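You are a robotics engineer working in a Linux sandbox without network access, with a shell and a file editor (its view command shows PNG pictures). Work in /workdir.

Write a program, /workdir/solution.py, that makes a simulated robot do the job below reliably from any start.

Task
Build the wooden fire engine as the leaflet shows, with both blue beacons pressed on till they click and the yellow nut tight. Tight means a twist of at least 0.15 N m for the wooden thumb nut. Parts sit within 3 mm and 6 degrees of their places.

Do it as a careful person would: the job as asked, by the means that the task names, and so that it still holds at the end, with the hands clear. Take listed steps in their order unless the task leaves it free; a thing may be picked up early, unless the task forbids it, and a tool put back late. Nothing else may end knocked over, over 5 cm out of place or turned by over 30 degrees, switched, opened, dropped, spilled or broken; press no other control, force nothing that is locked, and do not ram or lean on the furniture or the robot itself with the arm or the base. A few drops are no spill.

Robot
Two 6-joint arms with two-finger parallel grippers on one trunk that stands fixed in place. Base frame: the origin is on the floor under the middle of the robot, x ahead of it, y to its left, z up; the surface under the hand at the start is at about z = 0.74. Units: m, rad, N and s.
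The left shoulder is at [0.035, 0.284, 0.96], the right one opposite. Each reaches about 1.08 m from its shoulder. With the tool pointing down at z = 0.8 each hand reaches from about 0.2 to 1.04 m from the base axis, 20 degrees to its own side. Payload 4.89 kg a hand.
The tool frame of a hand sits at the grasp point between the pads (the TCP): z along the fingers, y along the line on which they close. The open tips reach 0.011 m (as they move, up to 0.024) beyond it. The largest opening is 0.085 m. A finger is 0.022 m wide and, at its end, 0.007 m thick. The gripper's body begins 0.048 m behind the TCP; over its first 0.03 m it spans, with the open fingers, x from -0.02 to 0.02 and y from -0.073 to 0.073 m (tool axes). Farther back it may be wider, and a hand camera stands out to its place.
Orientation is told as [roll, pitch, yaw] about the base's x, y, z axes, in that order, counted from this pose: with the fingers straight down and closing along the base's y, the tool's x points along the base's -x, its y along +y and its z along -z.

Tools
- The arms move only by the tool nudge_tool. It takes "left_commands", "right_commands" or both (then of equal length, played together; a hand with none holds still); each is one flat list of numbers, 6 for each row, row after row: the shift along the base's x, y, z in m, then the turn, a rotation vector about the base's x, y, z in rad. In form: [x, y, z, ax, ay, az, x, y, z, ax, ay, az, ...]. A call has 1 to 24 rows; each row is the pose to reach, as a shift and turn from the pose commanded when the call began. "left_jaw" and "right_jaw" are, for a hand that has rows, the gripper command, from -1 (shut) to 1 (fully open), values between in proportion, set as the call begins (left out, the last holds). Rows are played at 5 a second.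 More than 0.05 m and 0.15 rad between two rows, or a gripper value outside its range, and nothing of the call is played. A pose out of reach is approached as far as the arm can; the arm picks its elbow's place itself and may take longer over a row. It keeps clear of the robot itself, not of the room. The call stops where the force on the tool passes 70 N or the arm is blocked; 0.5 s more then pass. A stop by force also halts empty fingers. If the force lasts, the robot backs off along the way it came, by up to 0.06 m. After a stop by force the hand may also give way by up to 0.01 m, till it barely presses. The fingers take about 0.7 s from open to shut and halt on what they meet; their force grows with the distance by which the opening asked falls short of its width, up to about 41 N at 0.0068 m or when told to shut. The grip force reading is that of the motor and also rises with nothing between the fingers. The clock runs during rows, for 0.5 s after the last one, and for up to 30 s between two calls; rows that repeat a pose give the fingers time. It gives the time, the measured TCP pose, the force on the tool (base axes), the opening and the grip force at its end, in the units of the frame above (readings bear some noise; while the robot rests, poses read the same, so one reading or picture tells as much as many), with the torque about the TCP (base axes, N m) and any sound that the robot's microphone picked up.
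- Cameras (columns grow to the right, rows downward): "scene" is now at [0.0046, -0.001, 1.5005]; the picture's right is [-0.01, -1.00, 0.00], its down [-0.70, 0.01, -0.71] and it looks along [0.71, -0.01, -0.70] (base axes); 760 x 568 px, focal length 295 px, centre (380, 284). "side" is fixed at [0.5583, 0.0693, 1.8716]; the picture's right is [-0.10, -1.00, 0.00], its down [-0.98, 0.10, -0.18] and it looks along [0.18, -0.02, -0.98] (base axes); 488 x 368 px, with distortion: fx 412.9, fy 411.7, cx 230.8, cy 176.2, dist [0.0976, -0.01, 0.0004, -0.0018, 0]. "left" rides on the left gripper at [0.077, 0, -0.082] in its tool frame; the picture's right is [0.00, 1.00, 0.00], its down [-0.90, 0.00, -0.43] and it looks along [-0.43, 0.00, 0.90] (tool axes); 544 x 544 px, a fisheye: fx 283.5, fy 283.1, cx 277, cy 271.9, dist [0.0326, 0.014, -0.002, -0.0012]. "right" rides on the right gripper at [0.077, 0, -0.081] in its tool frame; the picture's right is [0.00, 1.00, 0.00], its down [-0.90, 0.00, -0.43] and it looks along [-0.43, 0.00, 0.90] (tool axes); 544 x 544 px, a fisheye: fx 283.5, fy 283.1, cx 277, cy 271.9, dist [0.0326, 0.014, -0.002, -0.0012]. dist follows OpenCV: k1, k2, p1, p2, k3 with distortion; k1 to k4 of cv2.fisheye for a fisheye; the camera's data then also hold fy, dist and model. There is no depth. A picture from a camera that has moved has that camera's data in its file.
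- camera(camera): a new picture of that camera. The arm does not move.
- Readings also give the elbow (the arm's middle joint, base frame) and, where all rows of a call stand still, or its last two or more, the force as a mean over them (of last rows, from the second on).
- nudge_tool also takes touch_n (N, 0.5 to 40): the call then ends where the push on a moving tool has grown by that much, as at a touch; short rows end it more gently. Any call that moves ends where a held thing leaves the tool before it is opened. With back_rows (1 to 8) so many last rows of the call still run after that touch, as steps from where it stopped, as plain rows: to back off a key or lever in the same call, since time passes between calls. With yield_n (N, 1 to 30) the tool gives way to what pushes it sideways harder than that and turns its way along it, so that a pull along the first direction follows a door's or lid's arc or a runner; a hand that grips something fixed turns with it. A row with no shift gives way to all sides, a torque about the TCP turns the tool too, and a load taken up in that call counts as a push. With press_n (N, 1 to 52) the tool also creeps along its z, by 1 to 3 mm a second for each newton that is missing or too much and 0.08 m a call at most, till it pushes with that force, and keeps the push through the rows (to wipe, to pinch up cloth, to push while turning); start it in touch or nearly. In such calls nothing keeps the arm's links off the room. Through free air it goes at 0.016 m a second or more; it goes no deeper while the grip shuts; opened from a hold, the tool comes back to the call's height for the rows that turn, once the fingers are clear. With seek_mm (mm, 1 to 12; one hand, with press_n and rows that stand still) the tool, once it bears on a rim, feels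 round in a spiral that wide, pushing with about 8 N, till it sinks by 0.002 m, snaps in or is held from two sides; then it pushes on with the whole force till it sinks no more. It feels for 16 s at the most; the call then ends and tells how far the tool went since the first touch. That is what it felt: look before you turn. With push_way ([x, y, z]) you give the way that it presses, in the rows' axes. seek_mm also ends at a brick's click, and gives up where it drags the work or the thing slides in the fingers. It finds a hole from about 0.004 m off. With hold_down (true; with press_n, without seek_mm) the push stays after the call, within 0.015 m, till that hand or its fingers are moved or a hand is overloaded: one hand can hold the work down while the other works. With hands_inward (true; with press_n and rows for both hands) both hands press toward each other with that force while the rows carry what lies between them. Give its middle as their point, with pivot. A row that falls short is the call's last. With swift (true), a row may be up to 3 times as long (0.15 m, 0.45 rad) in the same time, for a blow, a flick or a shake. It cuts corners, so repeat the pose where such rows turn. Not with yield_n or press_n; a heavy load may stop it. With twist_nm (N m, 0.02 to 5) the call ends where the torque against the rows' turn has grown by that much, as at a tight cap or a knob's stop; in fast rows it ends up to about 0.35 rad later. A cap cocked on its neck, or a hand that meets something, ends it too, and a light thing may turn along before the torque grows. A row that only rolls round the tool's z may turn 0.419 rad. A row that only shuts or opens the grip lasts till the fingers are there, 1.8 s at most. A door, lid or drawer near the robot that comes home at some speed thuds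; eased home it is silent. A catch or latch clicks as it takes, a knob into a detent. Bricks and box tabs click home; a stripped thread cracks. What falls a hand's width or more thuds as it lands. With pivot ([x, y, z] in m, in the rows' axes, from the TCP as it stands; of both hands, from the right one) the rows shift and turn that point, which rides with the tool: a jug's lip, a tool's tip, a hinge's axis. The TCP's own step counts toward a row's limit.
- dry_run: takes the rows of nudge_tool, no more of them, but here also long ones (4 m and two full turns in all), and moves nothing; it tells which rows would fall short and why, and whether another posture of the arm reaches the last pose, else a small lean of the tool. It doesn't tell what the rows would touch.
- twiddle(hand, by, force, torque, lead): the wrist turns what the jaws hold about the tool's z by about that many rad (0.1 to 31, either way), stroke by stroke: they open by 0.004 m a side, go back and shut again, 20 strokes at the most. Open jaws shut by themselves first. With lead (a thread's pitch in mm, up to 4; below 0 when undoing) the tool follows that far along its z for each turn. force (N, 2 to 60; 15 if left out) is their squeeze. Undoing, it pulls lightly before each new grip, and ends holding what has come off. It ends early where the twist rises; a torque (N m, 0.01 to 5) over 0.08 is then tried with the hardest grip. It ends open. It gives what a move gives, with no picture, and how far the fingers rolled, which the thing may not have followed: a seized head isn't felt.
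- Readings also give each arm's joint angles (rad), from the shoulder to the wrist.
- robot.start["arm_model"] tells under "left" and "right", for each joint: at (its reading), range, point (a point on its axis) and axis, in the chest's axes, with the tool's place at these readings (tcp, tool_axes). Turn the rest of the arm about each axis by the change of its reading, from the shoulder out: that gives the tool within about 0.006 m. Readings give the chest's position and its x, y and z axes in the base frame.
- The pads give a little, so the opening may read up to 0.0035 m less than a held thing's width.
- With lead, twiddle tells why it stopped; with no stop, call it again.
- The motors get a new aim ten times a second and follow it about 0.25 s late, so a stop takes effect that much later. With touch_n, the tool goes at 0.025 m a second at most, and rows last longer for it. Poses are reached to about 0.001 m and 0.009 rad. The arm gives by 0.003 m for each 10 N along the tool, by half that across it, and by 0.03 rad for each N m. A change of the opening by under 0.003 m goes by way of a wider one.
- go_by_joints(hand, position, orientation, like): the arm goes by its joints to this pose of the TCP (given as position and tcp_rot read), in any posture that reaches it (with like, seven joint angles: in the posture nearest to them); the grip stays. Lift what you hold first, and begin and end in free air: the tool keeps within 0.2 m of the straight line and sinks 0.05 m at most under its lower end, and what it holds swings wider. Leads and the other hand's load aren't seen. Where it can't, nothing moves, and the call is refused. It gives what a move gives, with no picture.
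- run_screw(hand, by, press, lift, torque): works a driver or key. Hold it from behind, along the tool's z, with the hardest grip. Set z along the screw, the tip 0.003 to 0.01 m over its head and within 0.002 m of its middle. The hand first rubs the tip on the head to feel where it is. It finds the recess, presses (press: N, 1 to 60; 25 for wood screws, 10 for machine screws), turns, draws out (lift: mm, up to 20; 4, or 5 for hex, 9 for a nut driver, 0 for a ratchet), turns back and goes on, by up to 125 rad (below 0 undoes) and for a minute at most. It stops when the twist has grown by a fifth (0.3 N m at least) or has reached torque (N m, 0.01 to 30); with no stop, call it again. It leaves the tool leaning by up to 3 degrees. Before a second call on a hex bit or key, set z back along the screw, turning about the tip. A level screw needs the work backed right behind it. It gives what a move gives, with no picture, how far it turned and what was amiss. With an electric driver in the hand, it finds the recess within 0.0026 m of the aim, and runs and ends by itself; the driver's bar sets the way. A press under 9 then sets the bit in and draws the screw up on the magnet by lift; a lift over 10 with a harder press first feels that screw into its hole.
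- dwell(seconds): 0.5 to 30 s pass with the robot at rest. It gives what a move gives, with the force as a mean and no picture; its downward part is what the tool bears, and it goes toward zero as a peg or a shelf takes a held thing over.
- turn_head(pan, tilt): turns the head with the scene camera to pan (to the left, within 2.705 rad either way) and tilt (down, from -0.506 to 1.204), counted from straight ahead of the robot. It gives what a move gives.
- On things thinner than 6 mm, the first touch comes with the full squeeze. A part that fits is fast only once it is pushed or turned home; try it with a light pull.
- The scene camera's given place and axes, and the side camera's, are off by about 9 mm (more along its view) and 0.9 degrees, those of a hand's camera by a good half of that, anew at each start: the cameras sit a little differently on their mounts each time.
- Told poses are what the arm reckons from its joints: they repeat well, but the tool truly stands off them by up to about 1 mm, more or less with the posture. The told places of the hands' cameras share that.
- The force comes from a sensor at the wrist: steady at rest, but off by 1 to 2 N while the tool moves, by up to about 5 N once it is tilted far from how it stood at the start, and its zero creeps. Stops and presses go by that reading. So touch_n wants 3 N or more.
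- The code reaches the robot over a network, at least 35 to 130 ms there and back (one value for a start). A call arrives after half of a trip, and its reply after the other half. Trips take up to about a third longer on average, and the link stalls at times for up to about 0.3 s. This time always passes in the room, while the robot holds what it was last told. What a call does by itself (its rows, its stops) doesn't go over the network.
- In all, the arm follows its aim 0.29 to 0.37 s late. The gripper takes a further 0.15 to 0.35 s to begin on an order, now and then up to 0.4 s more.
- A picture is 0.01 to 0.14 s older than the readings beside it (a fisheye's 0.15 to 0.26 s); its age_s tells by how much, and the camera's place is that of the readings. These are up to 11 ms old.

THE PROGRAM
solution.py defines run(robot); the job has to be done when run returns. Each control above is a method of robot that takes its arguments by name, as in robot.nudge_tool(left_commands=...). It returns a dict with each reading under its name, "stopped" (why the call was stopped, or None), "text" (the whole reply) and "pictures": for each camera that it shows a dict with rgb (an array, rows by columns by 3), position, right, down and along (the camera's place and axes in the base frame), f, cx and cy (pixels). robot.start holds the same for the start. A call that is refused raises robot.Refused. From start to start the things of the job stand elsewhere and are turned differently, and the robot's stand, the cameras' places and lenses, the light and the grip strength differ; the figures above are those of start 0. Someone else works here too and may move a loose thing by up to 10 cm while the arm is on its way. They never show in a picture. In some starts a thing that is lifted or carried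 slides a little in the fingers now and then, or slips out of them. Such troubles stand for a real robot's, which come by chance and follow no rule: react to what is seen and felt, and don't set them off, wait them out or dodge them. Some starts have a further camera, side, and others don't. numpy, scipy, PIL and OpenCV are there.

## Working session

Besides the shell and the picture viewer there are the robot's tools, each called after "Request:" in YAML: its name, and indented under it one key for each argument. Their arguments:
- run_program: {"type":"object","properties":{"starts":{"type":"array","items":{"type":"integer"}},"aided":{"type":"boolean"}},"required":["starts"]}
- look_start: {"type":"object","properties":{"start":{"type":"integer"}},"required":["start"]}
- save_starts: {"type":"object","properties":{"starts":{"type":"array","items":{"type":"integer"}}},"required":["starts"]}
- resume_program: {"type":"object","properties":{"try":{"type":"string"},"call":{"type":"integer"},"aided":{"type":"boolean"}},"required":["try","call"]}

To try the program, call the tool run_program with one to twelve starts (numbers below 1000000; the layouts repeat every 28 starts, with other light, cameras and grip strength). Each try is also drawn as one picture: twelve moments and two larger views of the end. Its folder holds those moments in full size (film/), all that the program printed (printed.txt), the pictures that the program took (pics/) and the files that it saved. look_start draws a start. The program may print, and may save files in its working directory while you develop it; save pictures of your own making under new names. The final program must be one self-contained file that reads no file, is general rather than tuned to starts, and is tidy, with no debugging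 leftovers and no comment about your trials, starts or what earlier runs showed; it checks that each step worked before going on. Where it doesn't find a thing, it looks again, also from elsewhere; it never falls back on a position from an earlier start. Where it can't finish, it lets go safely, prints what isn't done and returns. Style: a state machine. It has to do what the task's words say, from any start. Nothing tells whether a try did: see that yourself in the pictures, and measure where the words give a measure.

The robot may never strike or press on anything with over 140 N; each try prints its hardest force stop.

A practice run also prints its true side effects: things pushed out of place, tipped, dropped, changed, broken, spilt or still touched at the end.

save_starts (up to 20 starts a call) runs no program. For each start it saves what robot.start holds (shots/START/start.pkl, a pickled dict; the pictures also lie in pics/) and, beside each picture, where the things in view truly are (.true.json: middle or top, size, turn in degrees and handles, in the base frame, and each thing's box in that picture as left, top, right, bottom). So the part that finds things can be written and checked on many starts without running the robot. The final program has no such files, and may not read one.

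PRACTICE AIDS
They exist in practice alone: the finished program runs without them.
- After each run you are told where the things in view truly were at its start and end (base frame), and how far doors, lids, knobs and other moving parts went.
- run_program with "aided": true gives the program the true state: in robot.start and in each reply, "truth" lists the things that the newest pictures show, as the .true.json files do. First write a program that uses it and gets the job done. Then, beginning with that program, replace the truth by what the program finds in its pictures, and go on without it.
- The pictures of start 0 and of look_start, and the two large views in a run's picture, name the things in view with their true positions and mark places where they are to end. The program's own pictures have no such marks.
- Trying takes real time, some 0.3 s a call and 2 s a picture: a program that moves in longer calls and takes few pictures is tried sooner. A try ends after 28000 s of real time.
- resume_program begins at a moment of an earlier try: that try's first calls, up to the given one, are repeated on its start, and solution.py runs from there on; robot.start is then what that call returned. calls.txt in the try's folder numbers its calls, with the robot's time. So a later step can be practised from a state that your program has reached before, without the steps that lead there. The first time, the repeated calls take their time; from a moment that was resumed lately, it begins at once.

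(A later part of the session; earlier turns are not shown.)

```bash
cd /workdir; cat src/g_builder.py
```

```text
# ----------------------------------------------------------------------------------------- the state machine

State = enum.Enum("State", "SURVEY SEARCH CHOOSE APPROACH GRASP CARRY ALIGN LOWER RELEASE CHECK PRESS SCREW "
                           "SET_DOWN TOW DRAG RECOVER INSPECT FINISH")

# Where pictures are taken with the left hand: the TCP's place, its leans inward and forward, and its yaw. The right
# hand mirrors them.
SWEEP = (((0.76, 0.52, 1.0), 0, 0, 0), ((0.78, 0.30, 0.99), 0, 0, 1.1), ((0.80, 0.10, 1.0), 0, 0, -0.2),
         ((0.86, 0.24, 0.99), 0, 0, -1.57), ((0.88, 0.08, 1.0), 0, 0.3, -2.9), ((0.96, 0.32, 1.0), 0, 0.35, -2.8),
         ((0.97, 0.56, 1.0), 0, 0.35, -2.6))
CLOSE_UPS = (((-0.01, 0.12, 0.18), 0.12, 0.3, -3.0), ((0, 0.1, 0.18), 0.12, 0.3, -1.57),
             ((-0.02, 0.1, 0.18), 0.08, 0.2, 0))  # counted from the engine
PARKED = (0.5, 0.5, 1.08)

SIDE_PUSH, CLICK_PUSH = 0.6, 9.0  # N: a part is off centre; the most that a beacon is pressed with
DRAG_PUSH = 5.0                   # N: on a part that is dragged over the table
HEAVIEST = 2.5                    # N: a part that weighs more is caught on something
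BEARING, TIGHTENED = 0.06, 0.16   # N m: the nut has come down on the ladder; it is tight
PROOF = 0.12                      # N m: by how much a run of the noisy readings has to exceed that in all
MOST_SETBACKS = 18                # for one step
FEELERS = [0 * UP] * 2 + [spin(k * 2 * np.pi / 5)[:, 1] * 2.2 * MM for k in range(5)]  # offsets to try in turn


class PartLost(Exception):
    """The part has left the fingers."""


class Builder:
    """Each state has a method of its name that does its work, checks the outcome and returns the next state."""

    def __init__(self, robot):
        self.rig, self.world = Rig(robot), World()
        self.hand = HANDS[1]     # the hand at work; the other one is parked
        self.job = None          # the transfer under way
        self.seating = False     # whether it ends on the engine
        self.held = None         # the part's pose in the tool frame while it is held
        self.seat = None         # the pose on the engine that it is bound for
        self.misses = 0          # how often it has missed its dowel since it was picked up
        self.seen = None         # the pose in which the last check found the part
        self.doubts = []         # places where something isn't as believed
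        self.searched = False    # whether the surroundings have just been looked over
        self.amiss = []          # the steps that the last look doesn't bear out
        self.setbacks = Counter()

    def run(self):
        state = State.SURVEY
        state = getattr(self, "resume", state)  # DEV
        while state:
            trace_state(self, state)  # DEV
            try:
                state = getattr(self, state.name.lower())()
            except PartLost:
                state = State.RECOVER
            except Exception as error:
                log(__import__("traceback").format_exc())  # DEV
                onward = State.SEARCH if self.world.engine else State.SURVEY
                state = None if state is State.FINISH else self.setback(f"{state.name} failed: {error!r}", onward)

    @property
    def step(self):
        return STEPS[self.world.built]

    @property
    def tool(self):
        return self.rig.tool(self.hand)

    @property
    def load(self):
        return self.job.thing if self.held else None

    @property
    def body(self):
        """All that rides with the tool."""
        return laden(self.job.grasp.width, self.load.shape, self.held) if self.held else EMPTY_HAND

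    def setback(self, what, state):
        """Notes that something went wrong; goes on to the state unless that has happened too often."""
        print(f"step {self.world.built + 1}: {what}")
        log("SETBACK", what)  # DEV
        self.setbacks[self.world.built] += 1
        return state if self.setbacks[self.world.built] <= MOST_SETBACKS else State.FINISH

    # Moving

    def play(self, poses, **options):
        stopped = self.rig.play(self.hand, poses, **options)
        if self.held and self.rig.width(self.hand) < self.job.grasp.width - 5 * MM:
            raise PartLost
        return stopped

    def grips(self, width):
        """Whether the fingers have halted on something of that width."""
        return -4 * MM < self.rig.width(self.hand) - width < 3 * MM

    def move(self, pose, pace=0.04, rest=2, **options):
        """Goes straight to the pose, by pace a row, and rests there for some rows."""
        return self.play(between(self.hand, self.tool, pose, pace) + [pose] * rest, **options)

    def travel(self, pose, **options):
        """Goes over everything to the pose, and tells whether it got there."""
        way = route(self.hand, self.tool, pose, self.body, self.world.space(self.load), bool(self.held))
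        return bool(way) and not self.play(way + way[-1:] * 2, **options)

    def park(self):
        pose = Pose(np.multiply(PARKED, (1, SIDE[self.hand], 1)), DOWN)
        if not self.travel(pose):
            self.move(leant_into_reach(self.hand, self.tool.raised(pose.p[2] - self.tool.p[2])), touch_n=15)
            self.move(pose)

    def use(self, hand):
        if hand != self.hand:
            self.park()
            self.hand = hand

    def feel(self, pose):
        """Goes to a pose close by and tells the wrench at rest."""
        self.play([pose] * 5)
        return self.rig.wrench(self.hand)

    # Looking

    def look(self):
        view = self.rig.look(self.hand)
        if self.held:
            before = self.held  # DEV
            self.held = sight_load(view, self.load.shape, self.held)
            report_hand(self, before)  # DEV
            view.fingers = Solids.join([view.fingers, self.load.shape.solids.at(view.tool @ self.held)])
        return view

    def tour(self, stops, origin=0):
        """Views from the stops, with both hands unless one holds a part."""
        views = []
        for hand in [self.hand] if self.held else [self.hand, OTHER[self.hand]]:
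            self.use(hand)
            for place, cant, lean, yaw in stops:
                axes = tool_axes(-cant * SIDE[hand], -lean, yaw * SIDE[hand])
                if self.travel(Pose(origin + np.multiply(place, (1, SIDE[hand], 1)), axes)):
                    views.append(self.look())
        return views

    def look_round(self, point):
        """Views of a place on the table from several sides."""
        if not self.held and SIDE[self.hand] * point[1] < 0:
            self.use(OTHER[self.hand])
        poses = outlooks(self.hand, np.r_[point[:2], TABLE], self.body, self.world.space(self.load))
        return [self.look() for pose in poses if self.travel(pose)]

    # States

    def survey(self):
        """Finds the chassis, calibrates the hand cameras on it and finds all else."""
        self.use(OTHER[self.hand])
        self.rig.mounts.update(self.rig.told_mounts)
        world, views = self.world, self.tour(SWEEP)
        chassis = find_large(Plan(views, [], cell=5 * MM), engine_shape(world.built), 3)
        if chassis is None:
            return self.setback("the chassis isn't to be seen", State.SURVEY)
        views += self.tour(CLOSE_UPS, chassis.pose.p)
        calibrate(views, chassis)
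        ratings = [rate([view], chassis, []) for view in views if plainly_shown(view, chassis, [])]
        log("chassis", np.round(ratings, 2))  # DEV
        if len(ratings) < 4 or np.percentile(ratings, 15) < SURE:
            return self.setback("the pictures of the chassis don't agree", State.SURVEY)
        world.engine = chassis
        world.find_fixtures(views)
        world.loose = find_parts(views, world.missing(), world.things())
        adjust(views, [chassis, *world.loose], (4, 2.5, 2))
        world.mark_table()
        report_survey(self)  # DEV
        return State.SEARCH if world.missing() else State.CHOOSE

    def search(self):
        """Brings the beliefs up to date: round a doubtful place, else all over the table."""
        world = self.world
        place = self.doubts.pop() if self.doubts else None
        views = self.tour(SWEEP) if place is None else self.look_round(place)
        area = WORK_AREA if place is None else place[:2] + [[-0.22], [0.22]]
        lost, engine_found = world.forget_moved(views), world.find_engine(views, area)
        self.searched = True
        if views and engine_found and world.missing(self.load):
            sought = not self.held and self.step.shape in world.missing()
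            if sought and world.seated(nearest_views(views, world.engine)):
                return State.CHECK
            world.find_missing(views, area, self.load, lost)
        report_survey(self)  # DEV
        if self.doubts or (place is not None and (world.missing(self.load) or not engine_found)):
            return State.SEARCH
        if not engine_found:
            return self.setback("the engine isn't to be seen", State.SEARCH)
        return State.CARRY if self.held else State.CHOOSE

    def choose(self):
        """Plans the next transfer."""
        if self.rig.clicks < len(self.world.beacons()):
            return State.PRESS
        if self.world.built == len(STEPS):
            return State.INSPECT
        if all(thing.shape is not self.step.shape for thing in self.world.loose):
            return self.setback(f"the {self.step.shape.name} isn't to be seen", State.CHECK)
        self.job, self.seating = self.world.next_job()
        if self.job is None:
            self.doubts += [thing.middle for thing in self.world.loose if thing.shape is self.step.shape]
            return self.setback(f"no hand gets at the {self.step.shape.name}", State.SEARCH)
        report_job(self)  # DEV
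        if self.seating:
            return State.APPROACH
        if self.job.thing is self.world.engine:
            return self.setback(f"the engine is in the way of the {self.step.shape.name}", State.TOW)
        return self.setback(f"the {self.job.thing.shape.name} has to be moved on the table first",
                            State.APPROACH if self.job.grasp.width else State.DRAG)

    def approach(self):
        """Goes over the part and makes sure that it and its neighbours still lie as believed."""
        world, job, part = self.world, self.job, self.job.thing
        self.use(job.hand)
        part.pose = job.source
        if not self.travel((part.pose @ job.grasp.start).raised(part.height + 0.025), width=job.opening):
            return self.setback(f"no way to the {part.shape.name}", State.SEARCH)
        views = [self.look()]
        keep(views[0], "hover", part, world.things(part))  # DEV
        near = [thing for thing in (world.engine, *world.loose)
                if thing is not part and thing.solids.gap(part.middle[None], 0.15) < 0.15]
        moved = [] if self.searched else world.gone(views, near)
        if not world.track(views, part) and not self.searched:
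            moved = [part]
        self.searched = False
        if moved:
            self.doubts.append(moved[0].middle)
            return self.setback(f"the {moved[0].shape.name} isn't where it was", State.SEARCH)
        shift = job.source.step_to(part.pose)
        if np.linalg.norm(shift[:3]) > 4 * MM or abs(shift[5]) > 0.1:
            return self.setback(f"the {part.shape.name} has shifted", State.CHOOSE)
        return State.GRASP

    def grasp(self):
        """Comes down round the part, shuts the fingers and lifts it."""
        job, part = self.job, self.job.thing
        pick, planned = settled(part) @ job.grasp.start, job.grasp.tool.inverse()
        over = leant_into_reach(self.hand, pick.raised(part.height + 0.015))
        self.move(over)
        self.move(pick, 0.003, touch_n=4)
        if np.linalg.norm(self.tool.p - pick.p) < 3 * MM:
            tare = self.feel(pick)
            self.play([self.tool] * 5, width=0)
            if self.grips(job.grasp.width):
                self.held, self.misses = squared(self.tool.inverse() @ pick @ planned, planned), 0
                self.world.loose.remove(part)
                if job.slide.any():
                    self.move(pick.shifted(job.slide), 0.005, 0)
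                self.move(pick.shifted(job.slide).raised(0.008 if part.propped else 0.025), 0.01, 4)
                log("  weight %.1f" % (tare - self.rig.wrench(self.hand))[2])  # DEV
                if (tare - self.rig.wrench(self.hand))[2] < HEAVIEST:
                    return State.CARRY if self.seating else State.SET_DOWN
                self.move(pick, 0.004, touch_n=12)
                self.held = None
                self.world.loose.append(part)
            self.play([self.tool] * 5, width=max(job.opening, self.rig.width(self.hand) + 4 * MM))
        self.move(over, 0.01)
        part.failed.append(job.grasp)
        self.doubts.append(part.middle)
        return self.setback(f"no proper hold on the {part.shape.name}", State.SEARCH)

    def carry(self):
        """Takes the part to a place from which its dowels can be seen."""
        world, sink = self.world, self.step.entries.max()
        goal = world.goal_for(self.hand, self.job, self.held, world.seats(), sink)
        if goal:
            self.seat = world.engine.pose.inverse() @ goal
            entry = goal.raised(sink + 5 * MM) @ self.held.inverse()
            tips = world.engine.pose(self.step.tips)
            if self.travel(lookout(self.hand, entry, self.body, tips, world.engine, world.space())):
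                return State.ALIGN
        return self.setback(f"the {self.load.shape.name} can't get to its seat as it is held", State.SET_DOWN)

    def align(self):
        """Sets the part just over its dowels, by sight."""
        world, rise = self.world, self.step.entries.max() + 5 * MM
        views = [self.look()]
        keep(views[-1], "lookout", Thing(self.load.shape, self.tool @ self.held), world.things())  # DEV
        if not world.track(views, world.engine):
            self.doubts.append(world.engine.middle)
            return self.setback("the engine isn't where it was", State.SEARCH)
        if not self.travel((world.guided(views) @ self.seat).raised(rise) @ self.held.inverse(), touch_n=6):
            return self.setback("no way to the seat", State.SET_DOWN)
        views.append(self.look())
        keep(views[-1], "entry", Thing(self.load.shape, self.tool @ self.held), world.things())  # DEV
        goal = world.guided(views) @ self.seat.shifted(FEELERS[self.misses])
        entry = goal.raised(rise - 2 * MM) @ self.held.inverse()
        for _ in range(3):
            self.move(entry)
            log("  entry error", self.tool.step_to(entry) * 1000)  # DEV
            if np.linalg.norm((self.tool.p - entry.p)[:2]) < 0.6 * MM:
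                break
        return State.LOWER

    def height(self):
        """How high the held part is over its seat."""
        return (self.tool @ self.held).p[2] - TABLE - self.seat.p[2]

    def give_way(self, tare):
        """Yields to what pushes the part sideways or twists it, and tells the upward push that is left."""
        met = self.step.entries > min(self.height() - 2 * MM, self.step.entries.max() - MM)
        point = self.world.engine.pose(self.step.tips[met].mean(0))
        point[2] = (self.tool @ self.held).p[2]
        for attempt in range(3):
            push, twist = self.rig.contact(self.hand, point, tare)
            part, way = self.tool @ self.held, unit(push * (1, 1, 0))
            log("  h %.1f" % (self.height() * 1000) if not attempt else "    gave", push, "%.2f" % twist)  # DEV
            if attempt == 2 or self.height() < self.step.perch + MM or self.clicked():
                break
            if attempt == 0 and met.sum() > 1 and abs(twist) > 0.04:
                self.feel(self.tool.swung(np.radians(0.5) * np.sign(twist), point))
            elif np.linalg.norm(push[:2]) < SIDE_PUSH:
                break
            elif (part.p - self.world.engine.pose(self.seat.p)) @ way < 4 * MM:
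                self.feel(self.tool.shifted(way * MM))
            else:  # the push lasts, so the part has tipped between the pads and binds on the dowel
                self.feel(self.tool.swung(np.radians(0.6), point, np.cross(way, UP)))
                self.held = self.tool.inverse() @ part
        return push[2]

    def clicked(self):
        """Whether the part in hand is a beacon that has just clicked on."""
        return self.step.shape is BEACON and self.rig.clicks > len(self.world.beacons())

    def lower(self):
        """Feels the part down to its seat, by single millimetres where it meets a dowel."""
        step = self.step
        levels = np.r_[step.entries, step.perch, -0.01]
        overhang = np.linalg.norm((self.world.engine.pose(step.tips) - self.tool.p)[:, :2], axis=1).max()
        most = 1.3 if overhang > 0.035 else 2.2  # a harder push would swivel the part between the pads
        tare = self.feel(self.tool)
        for _ in range(50):
            clear = self.height() - levels[levels < self.height() + 2.5 * MM].max()
            if clear > 4 * MM and not self.move(self.tool.raised(2 * MM - clear), 0.002, 0, touch_n=4):
                wrench = self.feel(self.tool)
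            else:
                wrench = self.feel(self.tool.raised(-MM))
            if np.linalg.norm((wrench - tare)[3:]) < 0.035 and np.linalg.norm((wrench - tare)[:3]) < 0.8:
                tare[:3] = wrench[:3]
            presses = step.shape is BEACON and self.height() < step.entries[0] - 3 * MM
            if self.give_way(tare) > (CLICK_PUSH if presses else most) or self.clicked() or self.height() < -5 * MM:
                break
        report_lower(self)  # DEV
        upside_down = step.shape is NUT and self.height() < step.perch - 5 * MM  # then its thread doesn't catch
        seated = self.height() < (step.perch + 1.5 * MM if step.perch else step.entries.min() - 5 * MM)
        if self.clicked() or (seated and not upside_down):
            return State.RELEASE
        self.move(self.tool.raised(step.entries.max() + 6 * MM - self.height()), 0.004)
        if upside_down:
            self.held = self.held @ rests(NUT)[-1]
            return self.setback("the nut is upside down", State.SET_DOWN)
        self.misses += 1
        if self.misses < len(FEELERS):
            return State.CARRY
        return self.setback(f"the {self.load.shape.name} won't go on", State.SET_DOWN)

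    def withdraw(self, opening):
        """Opens the fingers and takes them up clear of the engine."""
        self.held = None
        self.play([self.tool] * 4, width=opening)
        self.move(leant_into_reach(self.hand, self.tool.raised(self.step.entries.max() + 0.012)), 0.012, 0)
        self.move(leant_into_reach(self.hand, self.tool.raised(0.03)), 0.015)

    def release(self):
        """Lets go of the seated part."""
        self.withdraw(self.job.grasp.width + LET_GO)
        return State.CHECK

    def check(self):
        """Makes sure by sight that the part is on its seat."""
        world, step, views = self.world, self.step, [self.look()]
        report_check(self, views)  # DEV
        place = world.engine.pose(step.seat.p)
        self.seen = world.seated(views) or world.seated(self.look_round(place))
        if not self.seen:
            self.doubts.append(place)
            return self.setback(f"the {step.shape.name} isn't on its seat", State.SEARCH)
        if step.shape is NUT and not world.tight:
            return State.SCREW
        world.advance()
        return State.CHOOSE

    def press(self):
        """Presses the beacons home with the shut finger tips."""
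        for top in self.world.beacons():
            self.use(min(HANDS, key=lambda hand: posture(hand, top, DOWN)[0]))
            R = leant_into_reach(self.hand, Pose(top + 0.05 * UP, DOWN)).R
            pose = Pose(top - tip_reach(0) * R[:, 2], R)
            if self.rig.clicks < len(self.world.beacons()) and self.travel(pose.raised(0.02), width=0):
                self.move(pose.raised(-6 * MM), MM, 0, touch_n=CLICK_PUSH)
                self.move(self.tool.raised(0.02), 0.004)
        if self.rig.clicks < len(self.world.beacons()):
            return self.setback("a beacon hasn't clicked", State.CHOOSE)
        return State.CHOOSE

    def screw(self):
        """Turns the nut by one stroke: briskly while it runs free, notch by notch once it bears. A light press on it
        keeps the engine from turning along."""
        world, opening = self.world, NUT.size[0] + 0.014
        axis = world.engine.pose(self.step.seat.p)
        hand, poses = stroke(Pose(axis, spin(self.seen.yaw)), world.space())
        self.use(hand or self.hand)
        if not hand or not self.travel(leant_into_reach(hand, poses[0].raised(0.035)), width=opening):
            return self.setback("no hand gets at the nut", State.CHECK)
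        self.move(poses[0], 0.004, touch_n=5)
        if np.linalg.norm(self.tool.p - poses[0].p) > 3 * MM:
            self.withdraw(opening)
            return self.setback("the fingers don't go round the nut", State.CHECK)
        tare, twists, k, sink, excess = self.feel(poses[0]), [], 0, MM, 0.0
        stopped = self.play([self.tool] * 5, width=0)
        while abs(self.rig.width(hand) - NUT.size[0]) < 4.5 * MM:
            self.feel(poses[k].raised(-sink))
            push, twist = self.rig.contact(hand, axis + 0.01 * UP, tare)
            log("  notch", k, push, "%.3f" % twist)  # DEV
            twists.append(twist)
            sink += MM * (push[2] < (4 if twist > BEARING else 1.5)) - MM * (push[2] > 9)
            excess = max(excess + twist - TIGHTENED, 0)
            world.tight = excess > PROOF
            if world.tight or k + 2 >= len(poses) or sum(twist > BEARING for twist in twists) >= 16:
                break
            brisk = not stopped and max(twists[-3:]) < BEARING
            notches = range(k + 2, len(poses), 2)[:18] if brisk else [k + 1]
            stopped = self.play([poses[notch].raised(-sink) for notch in notches], twist_nm=BEARING + 0.02)
            k = min(notches, key=lambda notch: np.linalg.norm(self.tool.step_to(poses[notch])[3:]))
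        world.turned += k * NOTCH
        BRIEF.append("T%.2f" % ([0] + twists)[-1])  # DEV
        self.withdraw(opening)
        if not world.tight and (k + 2 < len(poses) or world.turned * PITCH / (2 * np.pi) > 2 * self.step.perch):
            return self.setback("the nut doesn't come tight", State.CHECK)
        return State.CHECK

    def set_down(self):
        """Puts the held part on a free stretch of the table, or else back where it came from."""
        world, job, part = self.world, self.job, self.load
        part.pose = self.tool @ self.held
        spots, costs = world.spots(part, rest_of(part))
        goal = (not self.seating and world.goal_for(self.hand, job, self.held, [job.goal])
                or world.goal_for(self.hand, job, self.held, spots, surcharge=costs))
        tool = goal @ self.held.inverse() if goal else (job.source @ job.grasp.start).shifted(job.slide)
        part.pose = tool @ self.held
        if self.travel(tool.raised(part.height + 0.012)):
            self.move(tool.raised(8 * MM), 0.005, 0, touch_n=5)
        self.move(self.tool.raised(tool.p[2] - self.tool.p[2] - 3 * MM), 0.0015, 0, touch_n=3)
        part.pose, part.propped = self.tool @ self.held, False
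        part.pose, self.held = settled(part), None
        world.loose.append(part)
        self.play([self.tool] * 4, width=self.job.grasp.width + LET_GO)
        if part.shape.size[0] > WIDEST and abs(part.pose.R[2, 2]) < 0.5:  # too long to be laid flat in the fingers
            self.move(self.tool.shifted((0.7 * self.tool.R[:, 1] + 0.1 * UP) * part.height), 0.003, touch_n=5)
            self.doubts.append(part.middle)
        self.move(self.tool.raised(0.035), 0.012, 0)
        self.doubts += [thing.middle for thing in world.loose if thing.propped]  # they may have leant on it
        return State.SEARCH if self.doubts else State.CHOOSE

    def tow(self):
        """Slides the engine away from a part that has fallen close by it."""
        job, engine = self.job, self.world.engine
        grip = job.source @ job.grasp.tool
        self.use(job.hand)
        if (self.travel(grip.raised(0.05), width=job.opening) and self.world.track([self.look()], engine)
                and not self.move(grip, 0.003, touch_n=4)):
            self.play([grip] * 5, width=0)
            if self.grips(job.grasp.width):
                self.move(grip.shifted(job.slide), 0.004, touch_n=12)
                engine.pose = engine.pose.shifted((self.tool.p - grip.p) * (1, 1, 0))
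            self.play([self.tool] * 5, width=job.opening)
        self.move(leant_into_reach(self.hand, self.tool.raised(0.04)), 0.01)
        self.doubts.append(engine.middle)
        return State.SEARCH

    def drag(self):
        """Drags a part into the open with the shut finger tips."""
        job, part = self.job, self.job.thing
        over = job.source @ job.grasp.tool
        self.use(job.hand)
        if self.travel(over.raised(0.01), width=0) and self.move(over.raised(-0.011), MM, 0, touch_n=4):
            self.move(self.tool.shifted(job.slide), 0.004, 1, press_n=DRAG_PUSH, push_way=[0, 0, -1])
        self.move(leant_into_reach(self.hand, self.tool.raised(0.04)), 0.01)
        part.failed.append(job.grasp)  # this counts only if the part is found where it was
        self.doubts.append(part.middle)
        return State.SEARCH

    def recover(self):
        """After a part has slipped out of the fingers. Over its dowels, it may have dropped into place."""
        place, self.held = self.tool.p, None
        self.move(leant_into_reach(self.hand, self.tool.raised(0.03)), 0.01, width=self.job.opening)
        what = f"the {self.job.thing.shape.name} slipped out of the fingers"
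        if self.seating and np.linalg.norm((place - self.world.engine.pose(self.step.seat.p))[:2]) < 0.05:
            return self.setback(what, State.CHECK)
        self.doubts.append(place)
        return self.setback(what, State.SEARCH)

    def inspect(self):
        """Looks the finished engine over from both sides, as far as its parts show."""
        world = self.world
        views = self.tour(CLOSE_UPS, world.engine.pose.p + 0.02 * UP)
        world.track(views, world.engine)
        parts = [Thing(step.shape, world.engine.pose @ step.seat) for step in STEPS]
        for step, part in zip(STEPS, parts):
            good = [view for view in views if plainly_shown(view, part, [p for p in parts if p is not part])]
            log("  inspect", step.shape.name, len(good))  # DEV
            if good and not world.on_seat(good, step):
                self.amiss.append(step)
        for view in views: keep(view, "final%d" % views.index(view), world.engine, world.things())  # DEV
        return State.FINISH

    def finish(self):
        """Lets go safely, clears the hands and tells what is left undone."""
        if self.held:
            self.set_down()
        self.park()
        undone = [step.shape.name for step in (*self.amiss, *STEPS[self.world.built:])]
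        print("Not in place: " + ", ".join(undone) if undone else "The fire engine is built.")


def run(robot):
    Builder(robot).run()
```

```bash
cd /workdir; cat src/c_search.py
```

```text
# ------------------------------------------------------------------------------------------- finding things

WORK_AREA = np.array([[0.48, -0.78], [1.30, 0.78]])


def level_grid(area, cell, z):
    x, y = np.meshgrid(np.arange(*area[:, 0], cell), np.arange(*area[:, 1], cell), indexing="ij")
    return np.stack([x, y, np.full_like(x, z)], -1)


@functools.lru_cache(maxsize=20)
def colour_maps(view):
    """For each of COLOURS, how well each pixel fits it. The table serves as the grey card."""
    rgb = smoothed(view)
    floor = level_grid(np.array([[0.62, -0.5], [1.02, 0.5]]), 0.01, TABLE).reshape(-1, 3)
    floor = floor[view.covers(view.project(floor))]
    floor = floor[~view.blockers([], 3 * MM).hide(floor, view.camera.p)]
    floor = floor[np.argsort(np.linalg.norm(floor - view.camera.p, axis=1))[:1500]]
    card = sample(rgb, view.project(floor)[None])[0] if len(floor) > 50 else rgb[100:300:8, 100:450:8].reshape(-1, 3)
    tint = np.median((card + 1) / (card.mean(1, keepdims=True) + 1), 0)
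    r, g, b = cv2.split(np.log(rgb / tint + 10))
    light = rgb.mean(2) / (np.percentile(card.mean(1), 60) + 1)
    warm, golden = r - g, g - b
    red = ramp(warm - golden, 0.12, 0.3) * ramp(warm, 0.1, 0.2)
    yellow = ramp(golden - warm, 0.25, 0.4)
    wood = ramp(golden, 0.08, 0.16) * (1 - red) * (1 - yellow)
    blue = ramp(-warm - golden, 0.18, 0.35)
    plain = (1 - red) * (1 - ramp(golden, 0.1, 0.2))
    maps = (red, wood, yellow, blue, plain * (1 - blue) * ramp(light, 0.6, 1.1),
            plain * (1 - blue) * ramp(light, 0.2, 0.4), plain * ramp(light, 0.85, 0.55))
    return [(255 * m).astype(np.uint8) for m in maps]


def nearest_views(views, thing, count=4):
    """The views that show the thing best."""
    probes = thing.pose(thing.shape.edges[::15, :3])

    def merit(view):
        shown = view.covers(view.project(probes)) & ~view.blockers([]).hide(probes, view.camera.p)
        return shown.mean() / np.linalg.norm(view.camera.p - thing.middle)
    return sorted(views, key=merit, reverse=True)[:count]


def plainly_shown(view, thing, others):
    """Whether the view is near enough and open enough to tell if the thing is there."""
    if np.linalg.norm(view.camera.p - thing.middle) > 0.36:
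        return False
    whole = len(thing.shape.outline(thing.pose.inverse()(view.camera.p))[0])
    return len(view.trace(thing, view.blockers(others, 3 * MM)).points) > min(0.6 * whole, 200)


def agreement(views, thing, others):
    """The shares of the thing's edges and of its colours that the pictures bear out."""
    edges, colours = [np.zeros(10)], [np.full(2, 0.5)]
    shape, pose = thing.shape, thing.pose
    points, normals = pose(shape.skin[:, :3]), shape.skin[:, 3:6] @ pose.R.T
    paints = shape.skin[:, 6].astype(int)
    paints[paints == COLOURS.index("white")] = COLOURS.index("grey")  # as it looks in the shade
    for view in views:
        blockers, eye = view.blockers(others), view.camera.p
        trace = view.trace(thing, blockers)
        if len(trace.points):
            offsets, merits = view.edge_peaks(trace, 2.5)
            found = (ramp(merits, 0.1, 0.5) * np.exp(-0.5 * (offsets / 1.1) ** 2)).max(1)
            edges.append(found[(crowding(trace) > 0.5) | (np.arange(len(found)) % 4 == 0)])
        pixels = view.project(points)
        shown = view.covers(pixels) & ((unit(eye - points) * normals).sum(1) > 0.3)
        shown[shown] = ~Solids.join([blockers, thing.solids.grown(-0.3 * MM)]).hide(points[shown], eye)
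        for paint in np.unique(paints[shown]):
            colours.append(sample(colour_maps(view)[paint], pixels[None, shown & (paints == paint)])[0] / 255)
    return np.concatenate(edges).mean(), np.concatenate(colours).mean()


def rate(views, thing, others):
    """How sure it is, from 0 to 1, that the thing is where it is believed to be."""
    edges, colours = agreement(views, thing, others)
    return edges * ramp(colours, 0.2, 0.85)


def open_pixels(view, things):
    """A mask of the pixels that show neither the gripper nor any of the things."""
    rows, columns = view.rgb.shape[:2]
    mask = view.covers(np.stack(np.meshgrid(np.arange(columns), np.arange(rows)), -1)).astype(np.uint8)
    solids = Solids.join([view.fingers.grown(3 * MM), solids_of(things).grown(2 * MM)])
    lattice = np.array(list(itertools.product((-1, 0, 1), repeat=3)))
    for centre, axes, half in zip(solids.centre, solids.axes, solids.half):
        cuts = np.ceil(half / 0.03).astype(int)
        for piece in itertools.product(*(np.arange(1 - n, n, 2) for n in cuts)):
            pixels = view.project(centre + (lattice + piece) * half / cuts @ axes.T)
            cv2.fillConvexPoly(mask, cv2.convexHull(pixels.round().astype(np.int32)), 0)
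    return mask


class Plan:
    """Maps of level planes over the table, merged from several views. What lies at a plane's height comes out
    sharp in its map; all else is smeared."""

    def __init__(self, views, known, area=WORK_AREA, cell=2 * MM):
        self.views, self.area, self.cell = views, area, cell
        self.masks = [open_pixels(view, known) for view in views]
        self.levels = {}

    def level(self, height):
        """The edge field and the colour maps at a height over the table."""
        key = int(round(height / 0.005))
        if key not in self.levels:
            grid = level_grid(self.area, self.cell, TABLE + key * 0.005)
            merged = np.zeros(grid.shape[:2] + (2 + len(COLOURS),), np.float32)
            total = np.full(grid.shape[:2], 0.03, np.float32)
            for view, mask in zip(self.views, self.masks):
                eye = view.camera.p
                low, high = ((eye[:2] + [[-0.42], [0.42]] - self.area[0]) / self.cell).astype(int).clip(0)
                part = np.s_[low[0]:high[0], low[1]:high[1]]
                if min(grid[part].shape[:2]) < 4:
                    continue
                pixels = view.project(grid[part]).astype(np.float32)
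                steep = unit(eye - grid[part])[..., 2].astype(np.float32)
                weight = cv2.erode(sample(mask, pixels), None) * ramp(steep, 0.5, 1.0) ** 2
                edges = edge_field(sample(smoothed(view), pixels), 0.6)
                colours = [sample(m, pixels) / np.float32(255) for m in colour_maps(view)]
                merged[part] += weight[..., None] * np.dstack([edges, *colours])
                total[part] += weight
            merged *= 127 / total[..., None]
            self.levels[key] = merged.round().astype(np.int8)
        return np.split(self.levels[key] / np.float32(127), [2], 2)

    def candidates(self, shape, rest, count):
        """The likeliest poses of a shape that lies on the table in a given way, from its outline seen from above."""
        points, tangents, _ = shape.outline(rest.inverse()(UP * 0.6))
        points, tangents = rest(points), tangents @ rest.R.T
        layers, left = [], np.ones(len(points), bool)
        while left.mean() > 0.3:
            height = np.quantile(points[left, 2], 0.5, method="lower")
            layers.append((left & (np.abs(points[:, 2] - height) < 0.012), *self.level(height)))
            left = left & ~layers[-1][0]
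        skin = shape.skin[shape.skin[:, 3:6] @ rest.R[2] > 0.3]
        paints = np.bincount(skin[:, 6].astype(int), minlength=len(COLOURS))
        colour = cv2.GaussianBlur(layers[0][2][..., paints > 0.4 * paints.max()].max(2), (0, 0),
                                  0.7 * rest(skin[:, :3])[:, :2].std(0).mean() / self.cell)
        radius = np.linalg.norm(points[:, :2], axis=1).max()
        reach = int(radius / self.cell) + 2
        turns = shape.turns if rest is UPRIGHT else 1
        period = 2 * np.pi / max(turns, 1)
        yaws = np.linspace(0, period, int(period * radius / (2 * self.cell)) + 1 if turns else 1, endpoint=False)
        best, best_yaw = np.zeros_like(colour), np.zeros_like(colour)
        for yaw in yaws:
            cells = ((points @ spin(yaw).T)[:, :2] / self.cell).round().astype(int) + reach
            ways, score = doubled((tangents @ spin(yaw).T)[:, :2] * (1, -1)) / np.sum(~left), 0
            for layer, edges, _ in layers:
                kernel = np.zeros((2 * reach + 1, 2 * reach + 1, 2), np.float32)
                np.add.at(kernel, tuple(cells[layer].T), ways[layer])
                score += sum(cv2.filter2D(edges[..., k].copy(), -1, kernel[..., k].copy()) for k in (0, 1))
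            best_yaw[score > best] = yaw
            best = np.maximum(best, score)
        best *= ramp(colour, 0.1, 0.5)
        poses = []
        while len(poses) < count and best.max() > 0.04:
            i, j = np.unravel_index(best.argmax(), best.shape)
            poses.append(Pose([*(self.area[0] + np.array([i, j]) * self.cell), TABLE], spin(best_yaw[i, j])) @ rest)
            cv2.circle(best, (int(j), int(i)), int(max(0.012, radius / 3 - 0.02) / self.cell), 0, -1)
        return poses


def about_turn(thing):
    """The thing's pose after half a turn on the spot."""
    return thing.pose.swung(np.pi, thing.middle)


def depth(thing, other):
    """How deep the thing reaches into the other."""
    return -other.solids.gap(np.vstack([thing.pose(thing.shape.skin[:, :3]), thing.solids.centre]), 0)


def overlap(one, two):
    return max(depth(one, two), depth(two, one)) > 2.5 * MM


def find_large(plan, shape, tries):
    """A large thing, to within a centimetre or so even where the views aren't calibrated yet."""
    best = (0.2, None)
    for pose in plan.candidates(shape, UPRIGHT, tries):
        for trial in (Thing(shape, pose), Thing(shape, about_turn(Thing(shape, pose)))):
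            fits = [slide([view], trial, [], 0.026, 0.002) for view in nearest_views(plan.views, trial, 2)]
            score = np.mean([score for score, _ in fits])
            if score > best[0]:
                best = (score, Thing(shape, fits[0][1]))
    find_large.score = best[0]  # DEV
    return best[1]


SURE = 0.42  # the least rating at which a thing counts as found


def find_parts(views, wanted, known, area=WORK_AREA, fallen=False):
    """As many of the wanted shapes as the views show beside the known things."""
    plan = Plan(views, known, area)
    trials = []
    for shape in dict.fromkeys(wanted):
        for rest in [UPRIGHT] + side_rests(shape) * fallen:
            for pose in plan.candidates(shape, rest, 4 + wanted.count(shape)):
                one_way = shape.turns == 1 or rest is not UPRIGHT
                for start in (pose, about_turn(Thing(shape, pose)))[:1 + one_way]:
                    thing = Thing(shape, start)
                    near = nearest_views(views, thing)
                    fit(near, thing, known)
                    trials.append((rate(near, thing, known), thing))
    found, wanted = [], list(wanted)
    for rating, thing in sorted(trials, key=lambda trial: -trial[0]):
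        thing.rating = rating  # DEV
        if rating > SURE and thing.shape in wanted and not any(overlap(thing, other) for other in known + found):
            wanted.remove(thing.shape)
            found.append(thing)
    find_parts.trials = trials  # DEV
    return found


def sight_load(view, shape, held):
    """The pose of a held part in the tool frame. It may have slid down and tipped between the pads since held."""
    closing, before = view.tool.R[:, 1], view.tool @ held
    level = unit(np.cross(closing, UP))
    axes = np.c_[level, closing, np.cross(level, closing)]
    guesses = [(0, 0, (0.3, 0.3, 0.05), 0.08, 0)]  # drop, tip, how freely the fit shifts and tips it further, doubt
    guesses += [(drop, 0, (0.1, 0.3, 1), 0.3, 0.03) for drop in (-2, 2, 4, 6, 8, 11, 14)]
    guesses += [(drop, tip, (0.5, 0.3, 1), 1, 0.16) for drop in (1, 4) for tip in (-6, -3, 3, 6)]
    pads, trials = view.tool(0.01 * UP), []
    for drop, tip, shift, turn, doubt in guesses:
        part = Thing(shape, before.swung(np.radians(tip), pads, closing).raised(-drop * MM))
        fit([view], part, [], stiffness(shift, (0.03, turn, 0.03), axes), (4, 3, 2.5) if tip else (3, 2.5))
        aside, _, sunk = (pads - (part.pose @ before.inverse())(pads)) @ axes / MM
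        doubt += max(0.005 * sunk, -0.035 * sunk) + 0.04 * aside ** 2
        trials.append((agreement([view], part, [])[0] - doubt, view.tool.inverse() @ part.pose))
    log("  in hand", np.round([t[0] for t in trials], 2), held.step_to(max(trials, key=lambda t: t[0])[1]) * 1000)  # DEV
    return max(trials, key=lambda trial: trial[0])[1]


def window_means(image, pixels, radii):
    """The image's means over squares round the pixels."""
    table = cv2.integral(image.astype(np.float32), sdepth=cv2.CV_64F)
    (u0, v0), (u1, v1) = (np.clip(pixels + s * radii[:, None] + (s > 0), 0, image.shape[::-1]).astype(int).T
                          for s in (-1, 1))
    return (table[v1, u1] - table[v0, u1] - table[v1, u0] + table[v0, u0]) / np.maximum((u1 - u0) * (v1 - v0), 1)


def strange_edges(view, known):
    """The view's edge field without the edges of the gripper and of the known things."""
    mask = open_pixels(view, [thing for thing in known if thing.shape in (LEAFLET, CARTON)])
    for thing in known:
        for pixel in view.trace(thing, view.blockers([t for t in known if t is not thing])).pixels:
            cv2.circle(mask, pixel.round().astype(int).tolist(), 3, 0, -1)
    return view_edges(view) * mask[..., None]


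def suspects(fields, shape, known, area, count):
    """The points round which most views show both strange edges and the shape's colours."""
    radius, core = np.linalg.norm(shape.size) / 2, np.median(shape.size) / 2
    points = np.stack([level_grid(area, 0.008, TABLE + z) for z in np.arange(0.008, 0.16, 0.008)], 2).reshape(-1, 3)
    room = Space(known).tree.query(points, distance_upper_bound=radius + 0.01)[0]
    points = points[np.isfinite(room) | (points[:, 2] < TABLE + radius)]
    paints = np.bincount(shape.skin[:, 6].astype(int)) / len(shape.skin)
    score, total = np.zeros(len(points)), np.full(len(points), 0.3)
    for view, field in fields.items():
        pixels, distance = view.project(points), np.linalg.norm(points - view.camera.p, axis=1)
        shown = view.covers(pixels) & (distance < 0.45)
        blockers = view.blockers(known, 0)
        for some in np.array_split(np.flatnonzero(shown), 1 + shown.sum() // 1000):
            shown[some] = ~blockers.hide(points[some], view.camera.p)
        pixels, scale = pixels[shown], view.focal[0] / distance[shown]
        edges = window_means(np.linalg.norm(field, axis=2) > 0.4, pixels, scale * radius) * scale * radius
        colour = sum(np.minimum(window_means(colour_maps(view)[k], pixels, scale * core) / 255, share)
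                     for k, share in enumerate(paints) if share)
        score[shown] += scale ** 2 * np.log(1 + 20 * colour * np.tanh(edges / 4))
        total[shown] += scale ** 2
    score /= total
    found = []
    while len(found) < count and score.max() > 1.8:
        found.append(points[score.argmax()])
        log("  suspect", found[-1] * 1000, "%.2f" % score.max())  # DEV
        score[np.abs(points - found[-1]).max(1) < max(0.02, 0.5 * radius)] = 0
    return found


def attitudes(shape):
    """Turns of the shape, one of which is close to any way in which it may lie."""
    step = min(0.02 / np.linalg.norm(shape.size), 0.4)

    def circle(share):
        return np.linspace(0, 2 * np.pi, int(2 * np.pi * share / step) + 1, endpoint=False)

    most = np.radians(120 if shape in (BEACON, FIGURE) else 90)  # the others have the same outline upside down
    rolls = circle(1 / shape.turns) / shape.turns if shape.turns else [0]
    return [spin(yaw) @ rotation([0, tilt, 0]) @ spin(roll) for tilt in np.linspace(0, most, int(most / step) + 2)
            for yaw in circle(np.sin(tilt)) for roll in rolls]


def poses_near(point, fields, shape, count):
    """The poses with their middles near the point whose outlines fall best on the edge fields."""
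    span = np.arange(-16, 17, 4) * MM
    shifts = np.array(list(itertools.product(span, span, 1.5 * span)))
    reach, turns = 14, attitudes(shape)
    poses = [Pose(point - R @ UP * shape.size[2] / 2, R) for R in turns]
    scores = np.zeros((len(poses), len(shifts)), np.float32)
    for view, field in fields.items():
        coarse = np.pad(cv2.GaussianBlur(field, (0, 0), 2)[::2, ::2], ((reach, reach), (reach, reach), (0, 0)))
        windows = np.lib.stride_tricks.sliding_window_view(coarse, (2 * reach + 1,) * 2, (0, 1))
        u, v = np.clip((view.project(point + shifts) - view.project(point)) / 2, -reach, reach).round().astype(int).T
        for score, pose in zip(scores, poses):
            trace = view.trace(Thing(shape, pose), Solids())
            some = slice(None, None, 1 + len(trace.points) // 80)
            column, row = (trace.pixels[some] / 2).round().astype(int).T
            sums = np.tensordot(doubled(trace.normals[some]).astype(np.float32), windows[row, column], 2)
            score += sums[v + reach, u + reach] / (len(row) + 10)
    return [poses[k].shifted(shifts[scores[k].argmax()]) for k in np.argsort(-scores.max(1))[:count]]


def find_stray(views, shape, known, area):
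    """A part that may lean on other things or lie on top of them, or None."""
    fields = {view: strange_edges(view, known) for view in views}
    best = (SURE + 0.1, None)
    for point in suspects(fields, shape, known, area, 6):
        near = nearest_views(views, Thing(shape, Pose(point)))
        for pose in poses_near(point, {view: fields[view] for view in near}, shape, 16):
            thing = Thing(shape, pose, propped=True)
            fit(near, thing, known, ANYHOW, (8, 6, 4, 2.5))
            rating = rate(near, thing, known)
            if rating > best[0] and all(depth(thing, other) < 4.5 * MM for other in known):  # it may hang on a dowel
                best = (rating, thing)
        log("  stray", shape.name, "%.2f" % best[0])  # DEV
        if best[0] > 0.75:
            break
    return best[1]


def upside_down(views, thing, others):
    """Whether the print on the thing stands on its head."""
    evidence, total = 0, 1
    for view, marks in itertools.product(views, thing.shape.marks):
        points = thing.pose(np.vstack([marks, marks * (1, 1, -1) + UP * thing.shape.size[2]]))
        sight, pixels = view.camera.p - points.mean((0, 1)), view.project(points)
        weight = (unit(points.mean((0, 1)) - thing.middle) @ sight / (sight @ sight)) ** 3
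        hidden = view.blockers(others).hide(points.reshape(-1, 3), view.camera.p)
        if weight > 0 and view.covers(pixels).all() and not hidden.any():
            evidence += weight * np.log(sample(smoothed(view), pixels)[..., 1].mean(1) + 10) @ (-1, 1, 1, -1)
            total += weight
    upside_down.evidence = evidence / total, total  # DEV
    return evidence / total > 0.04
```

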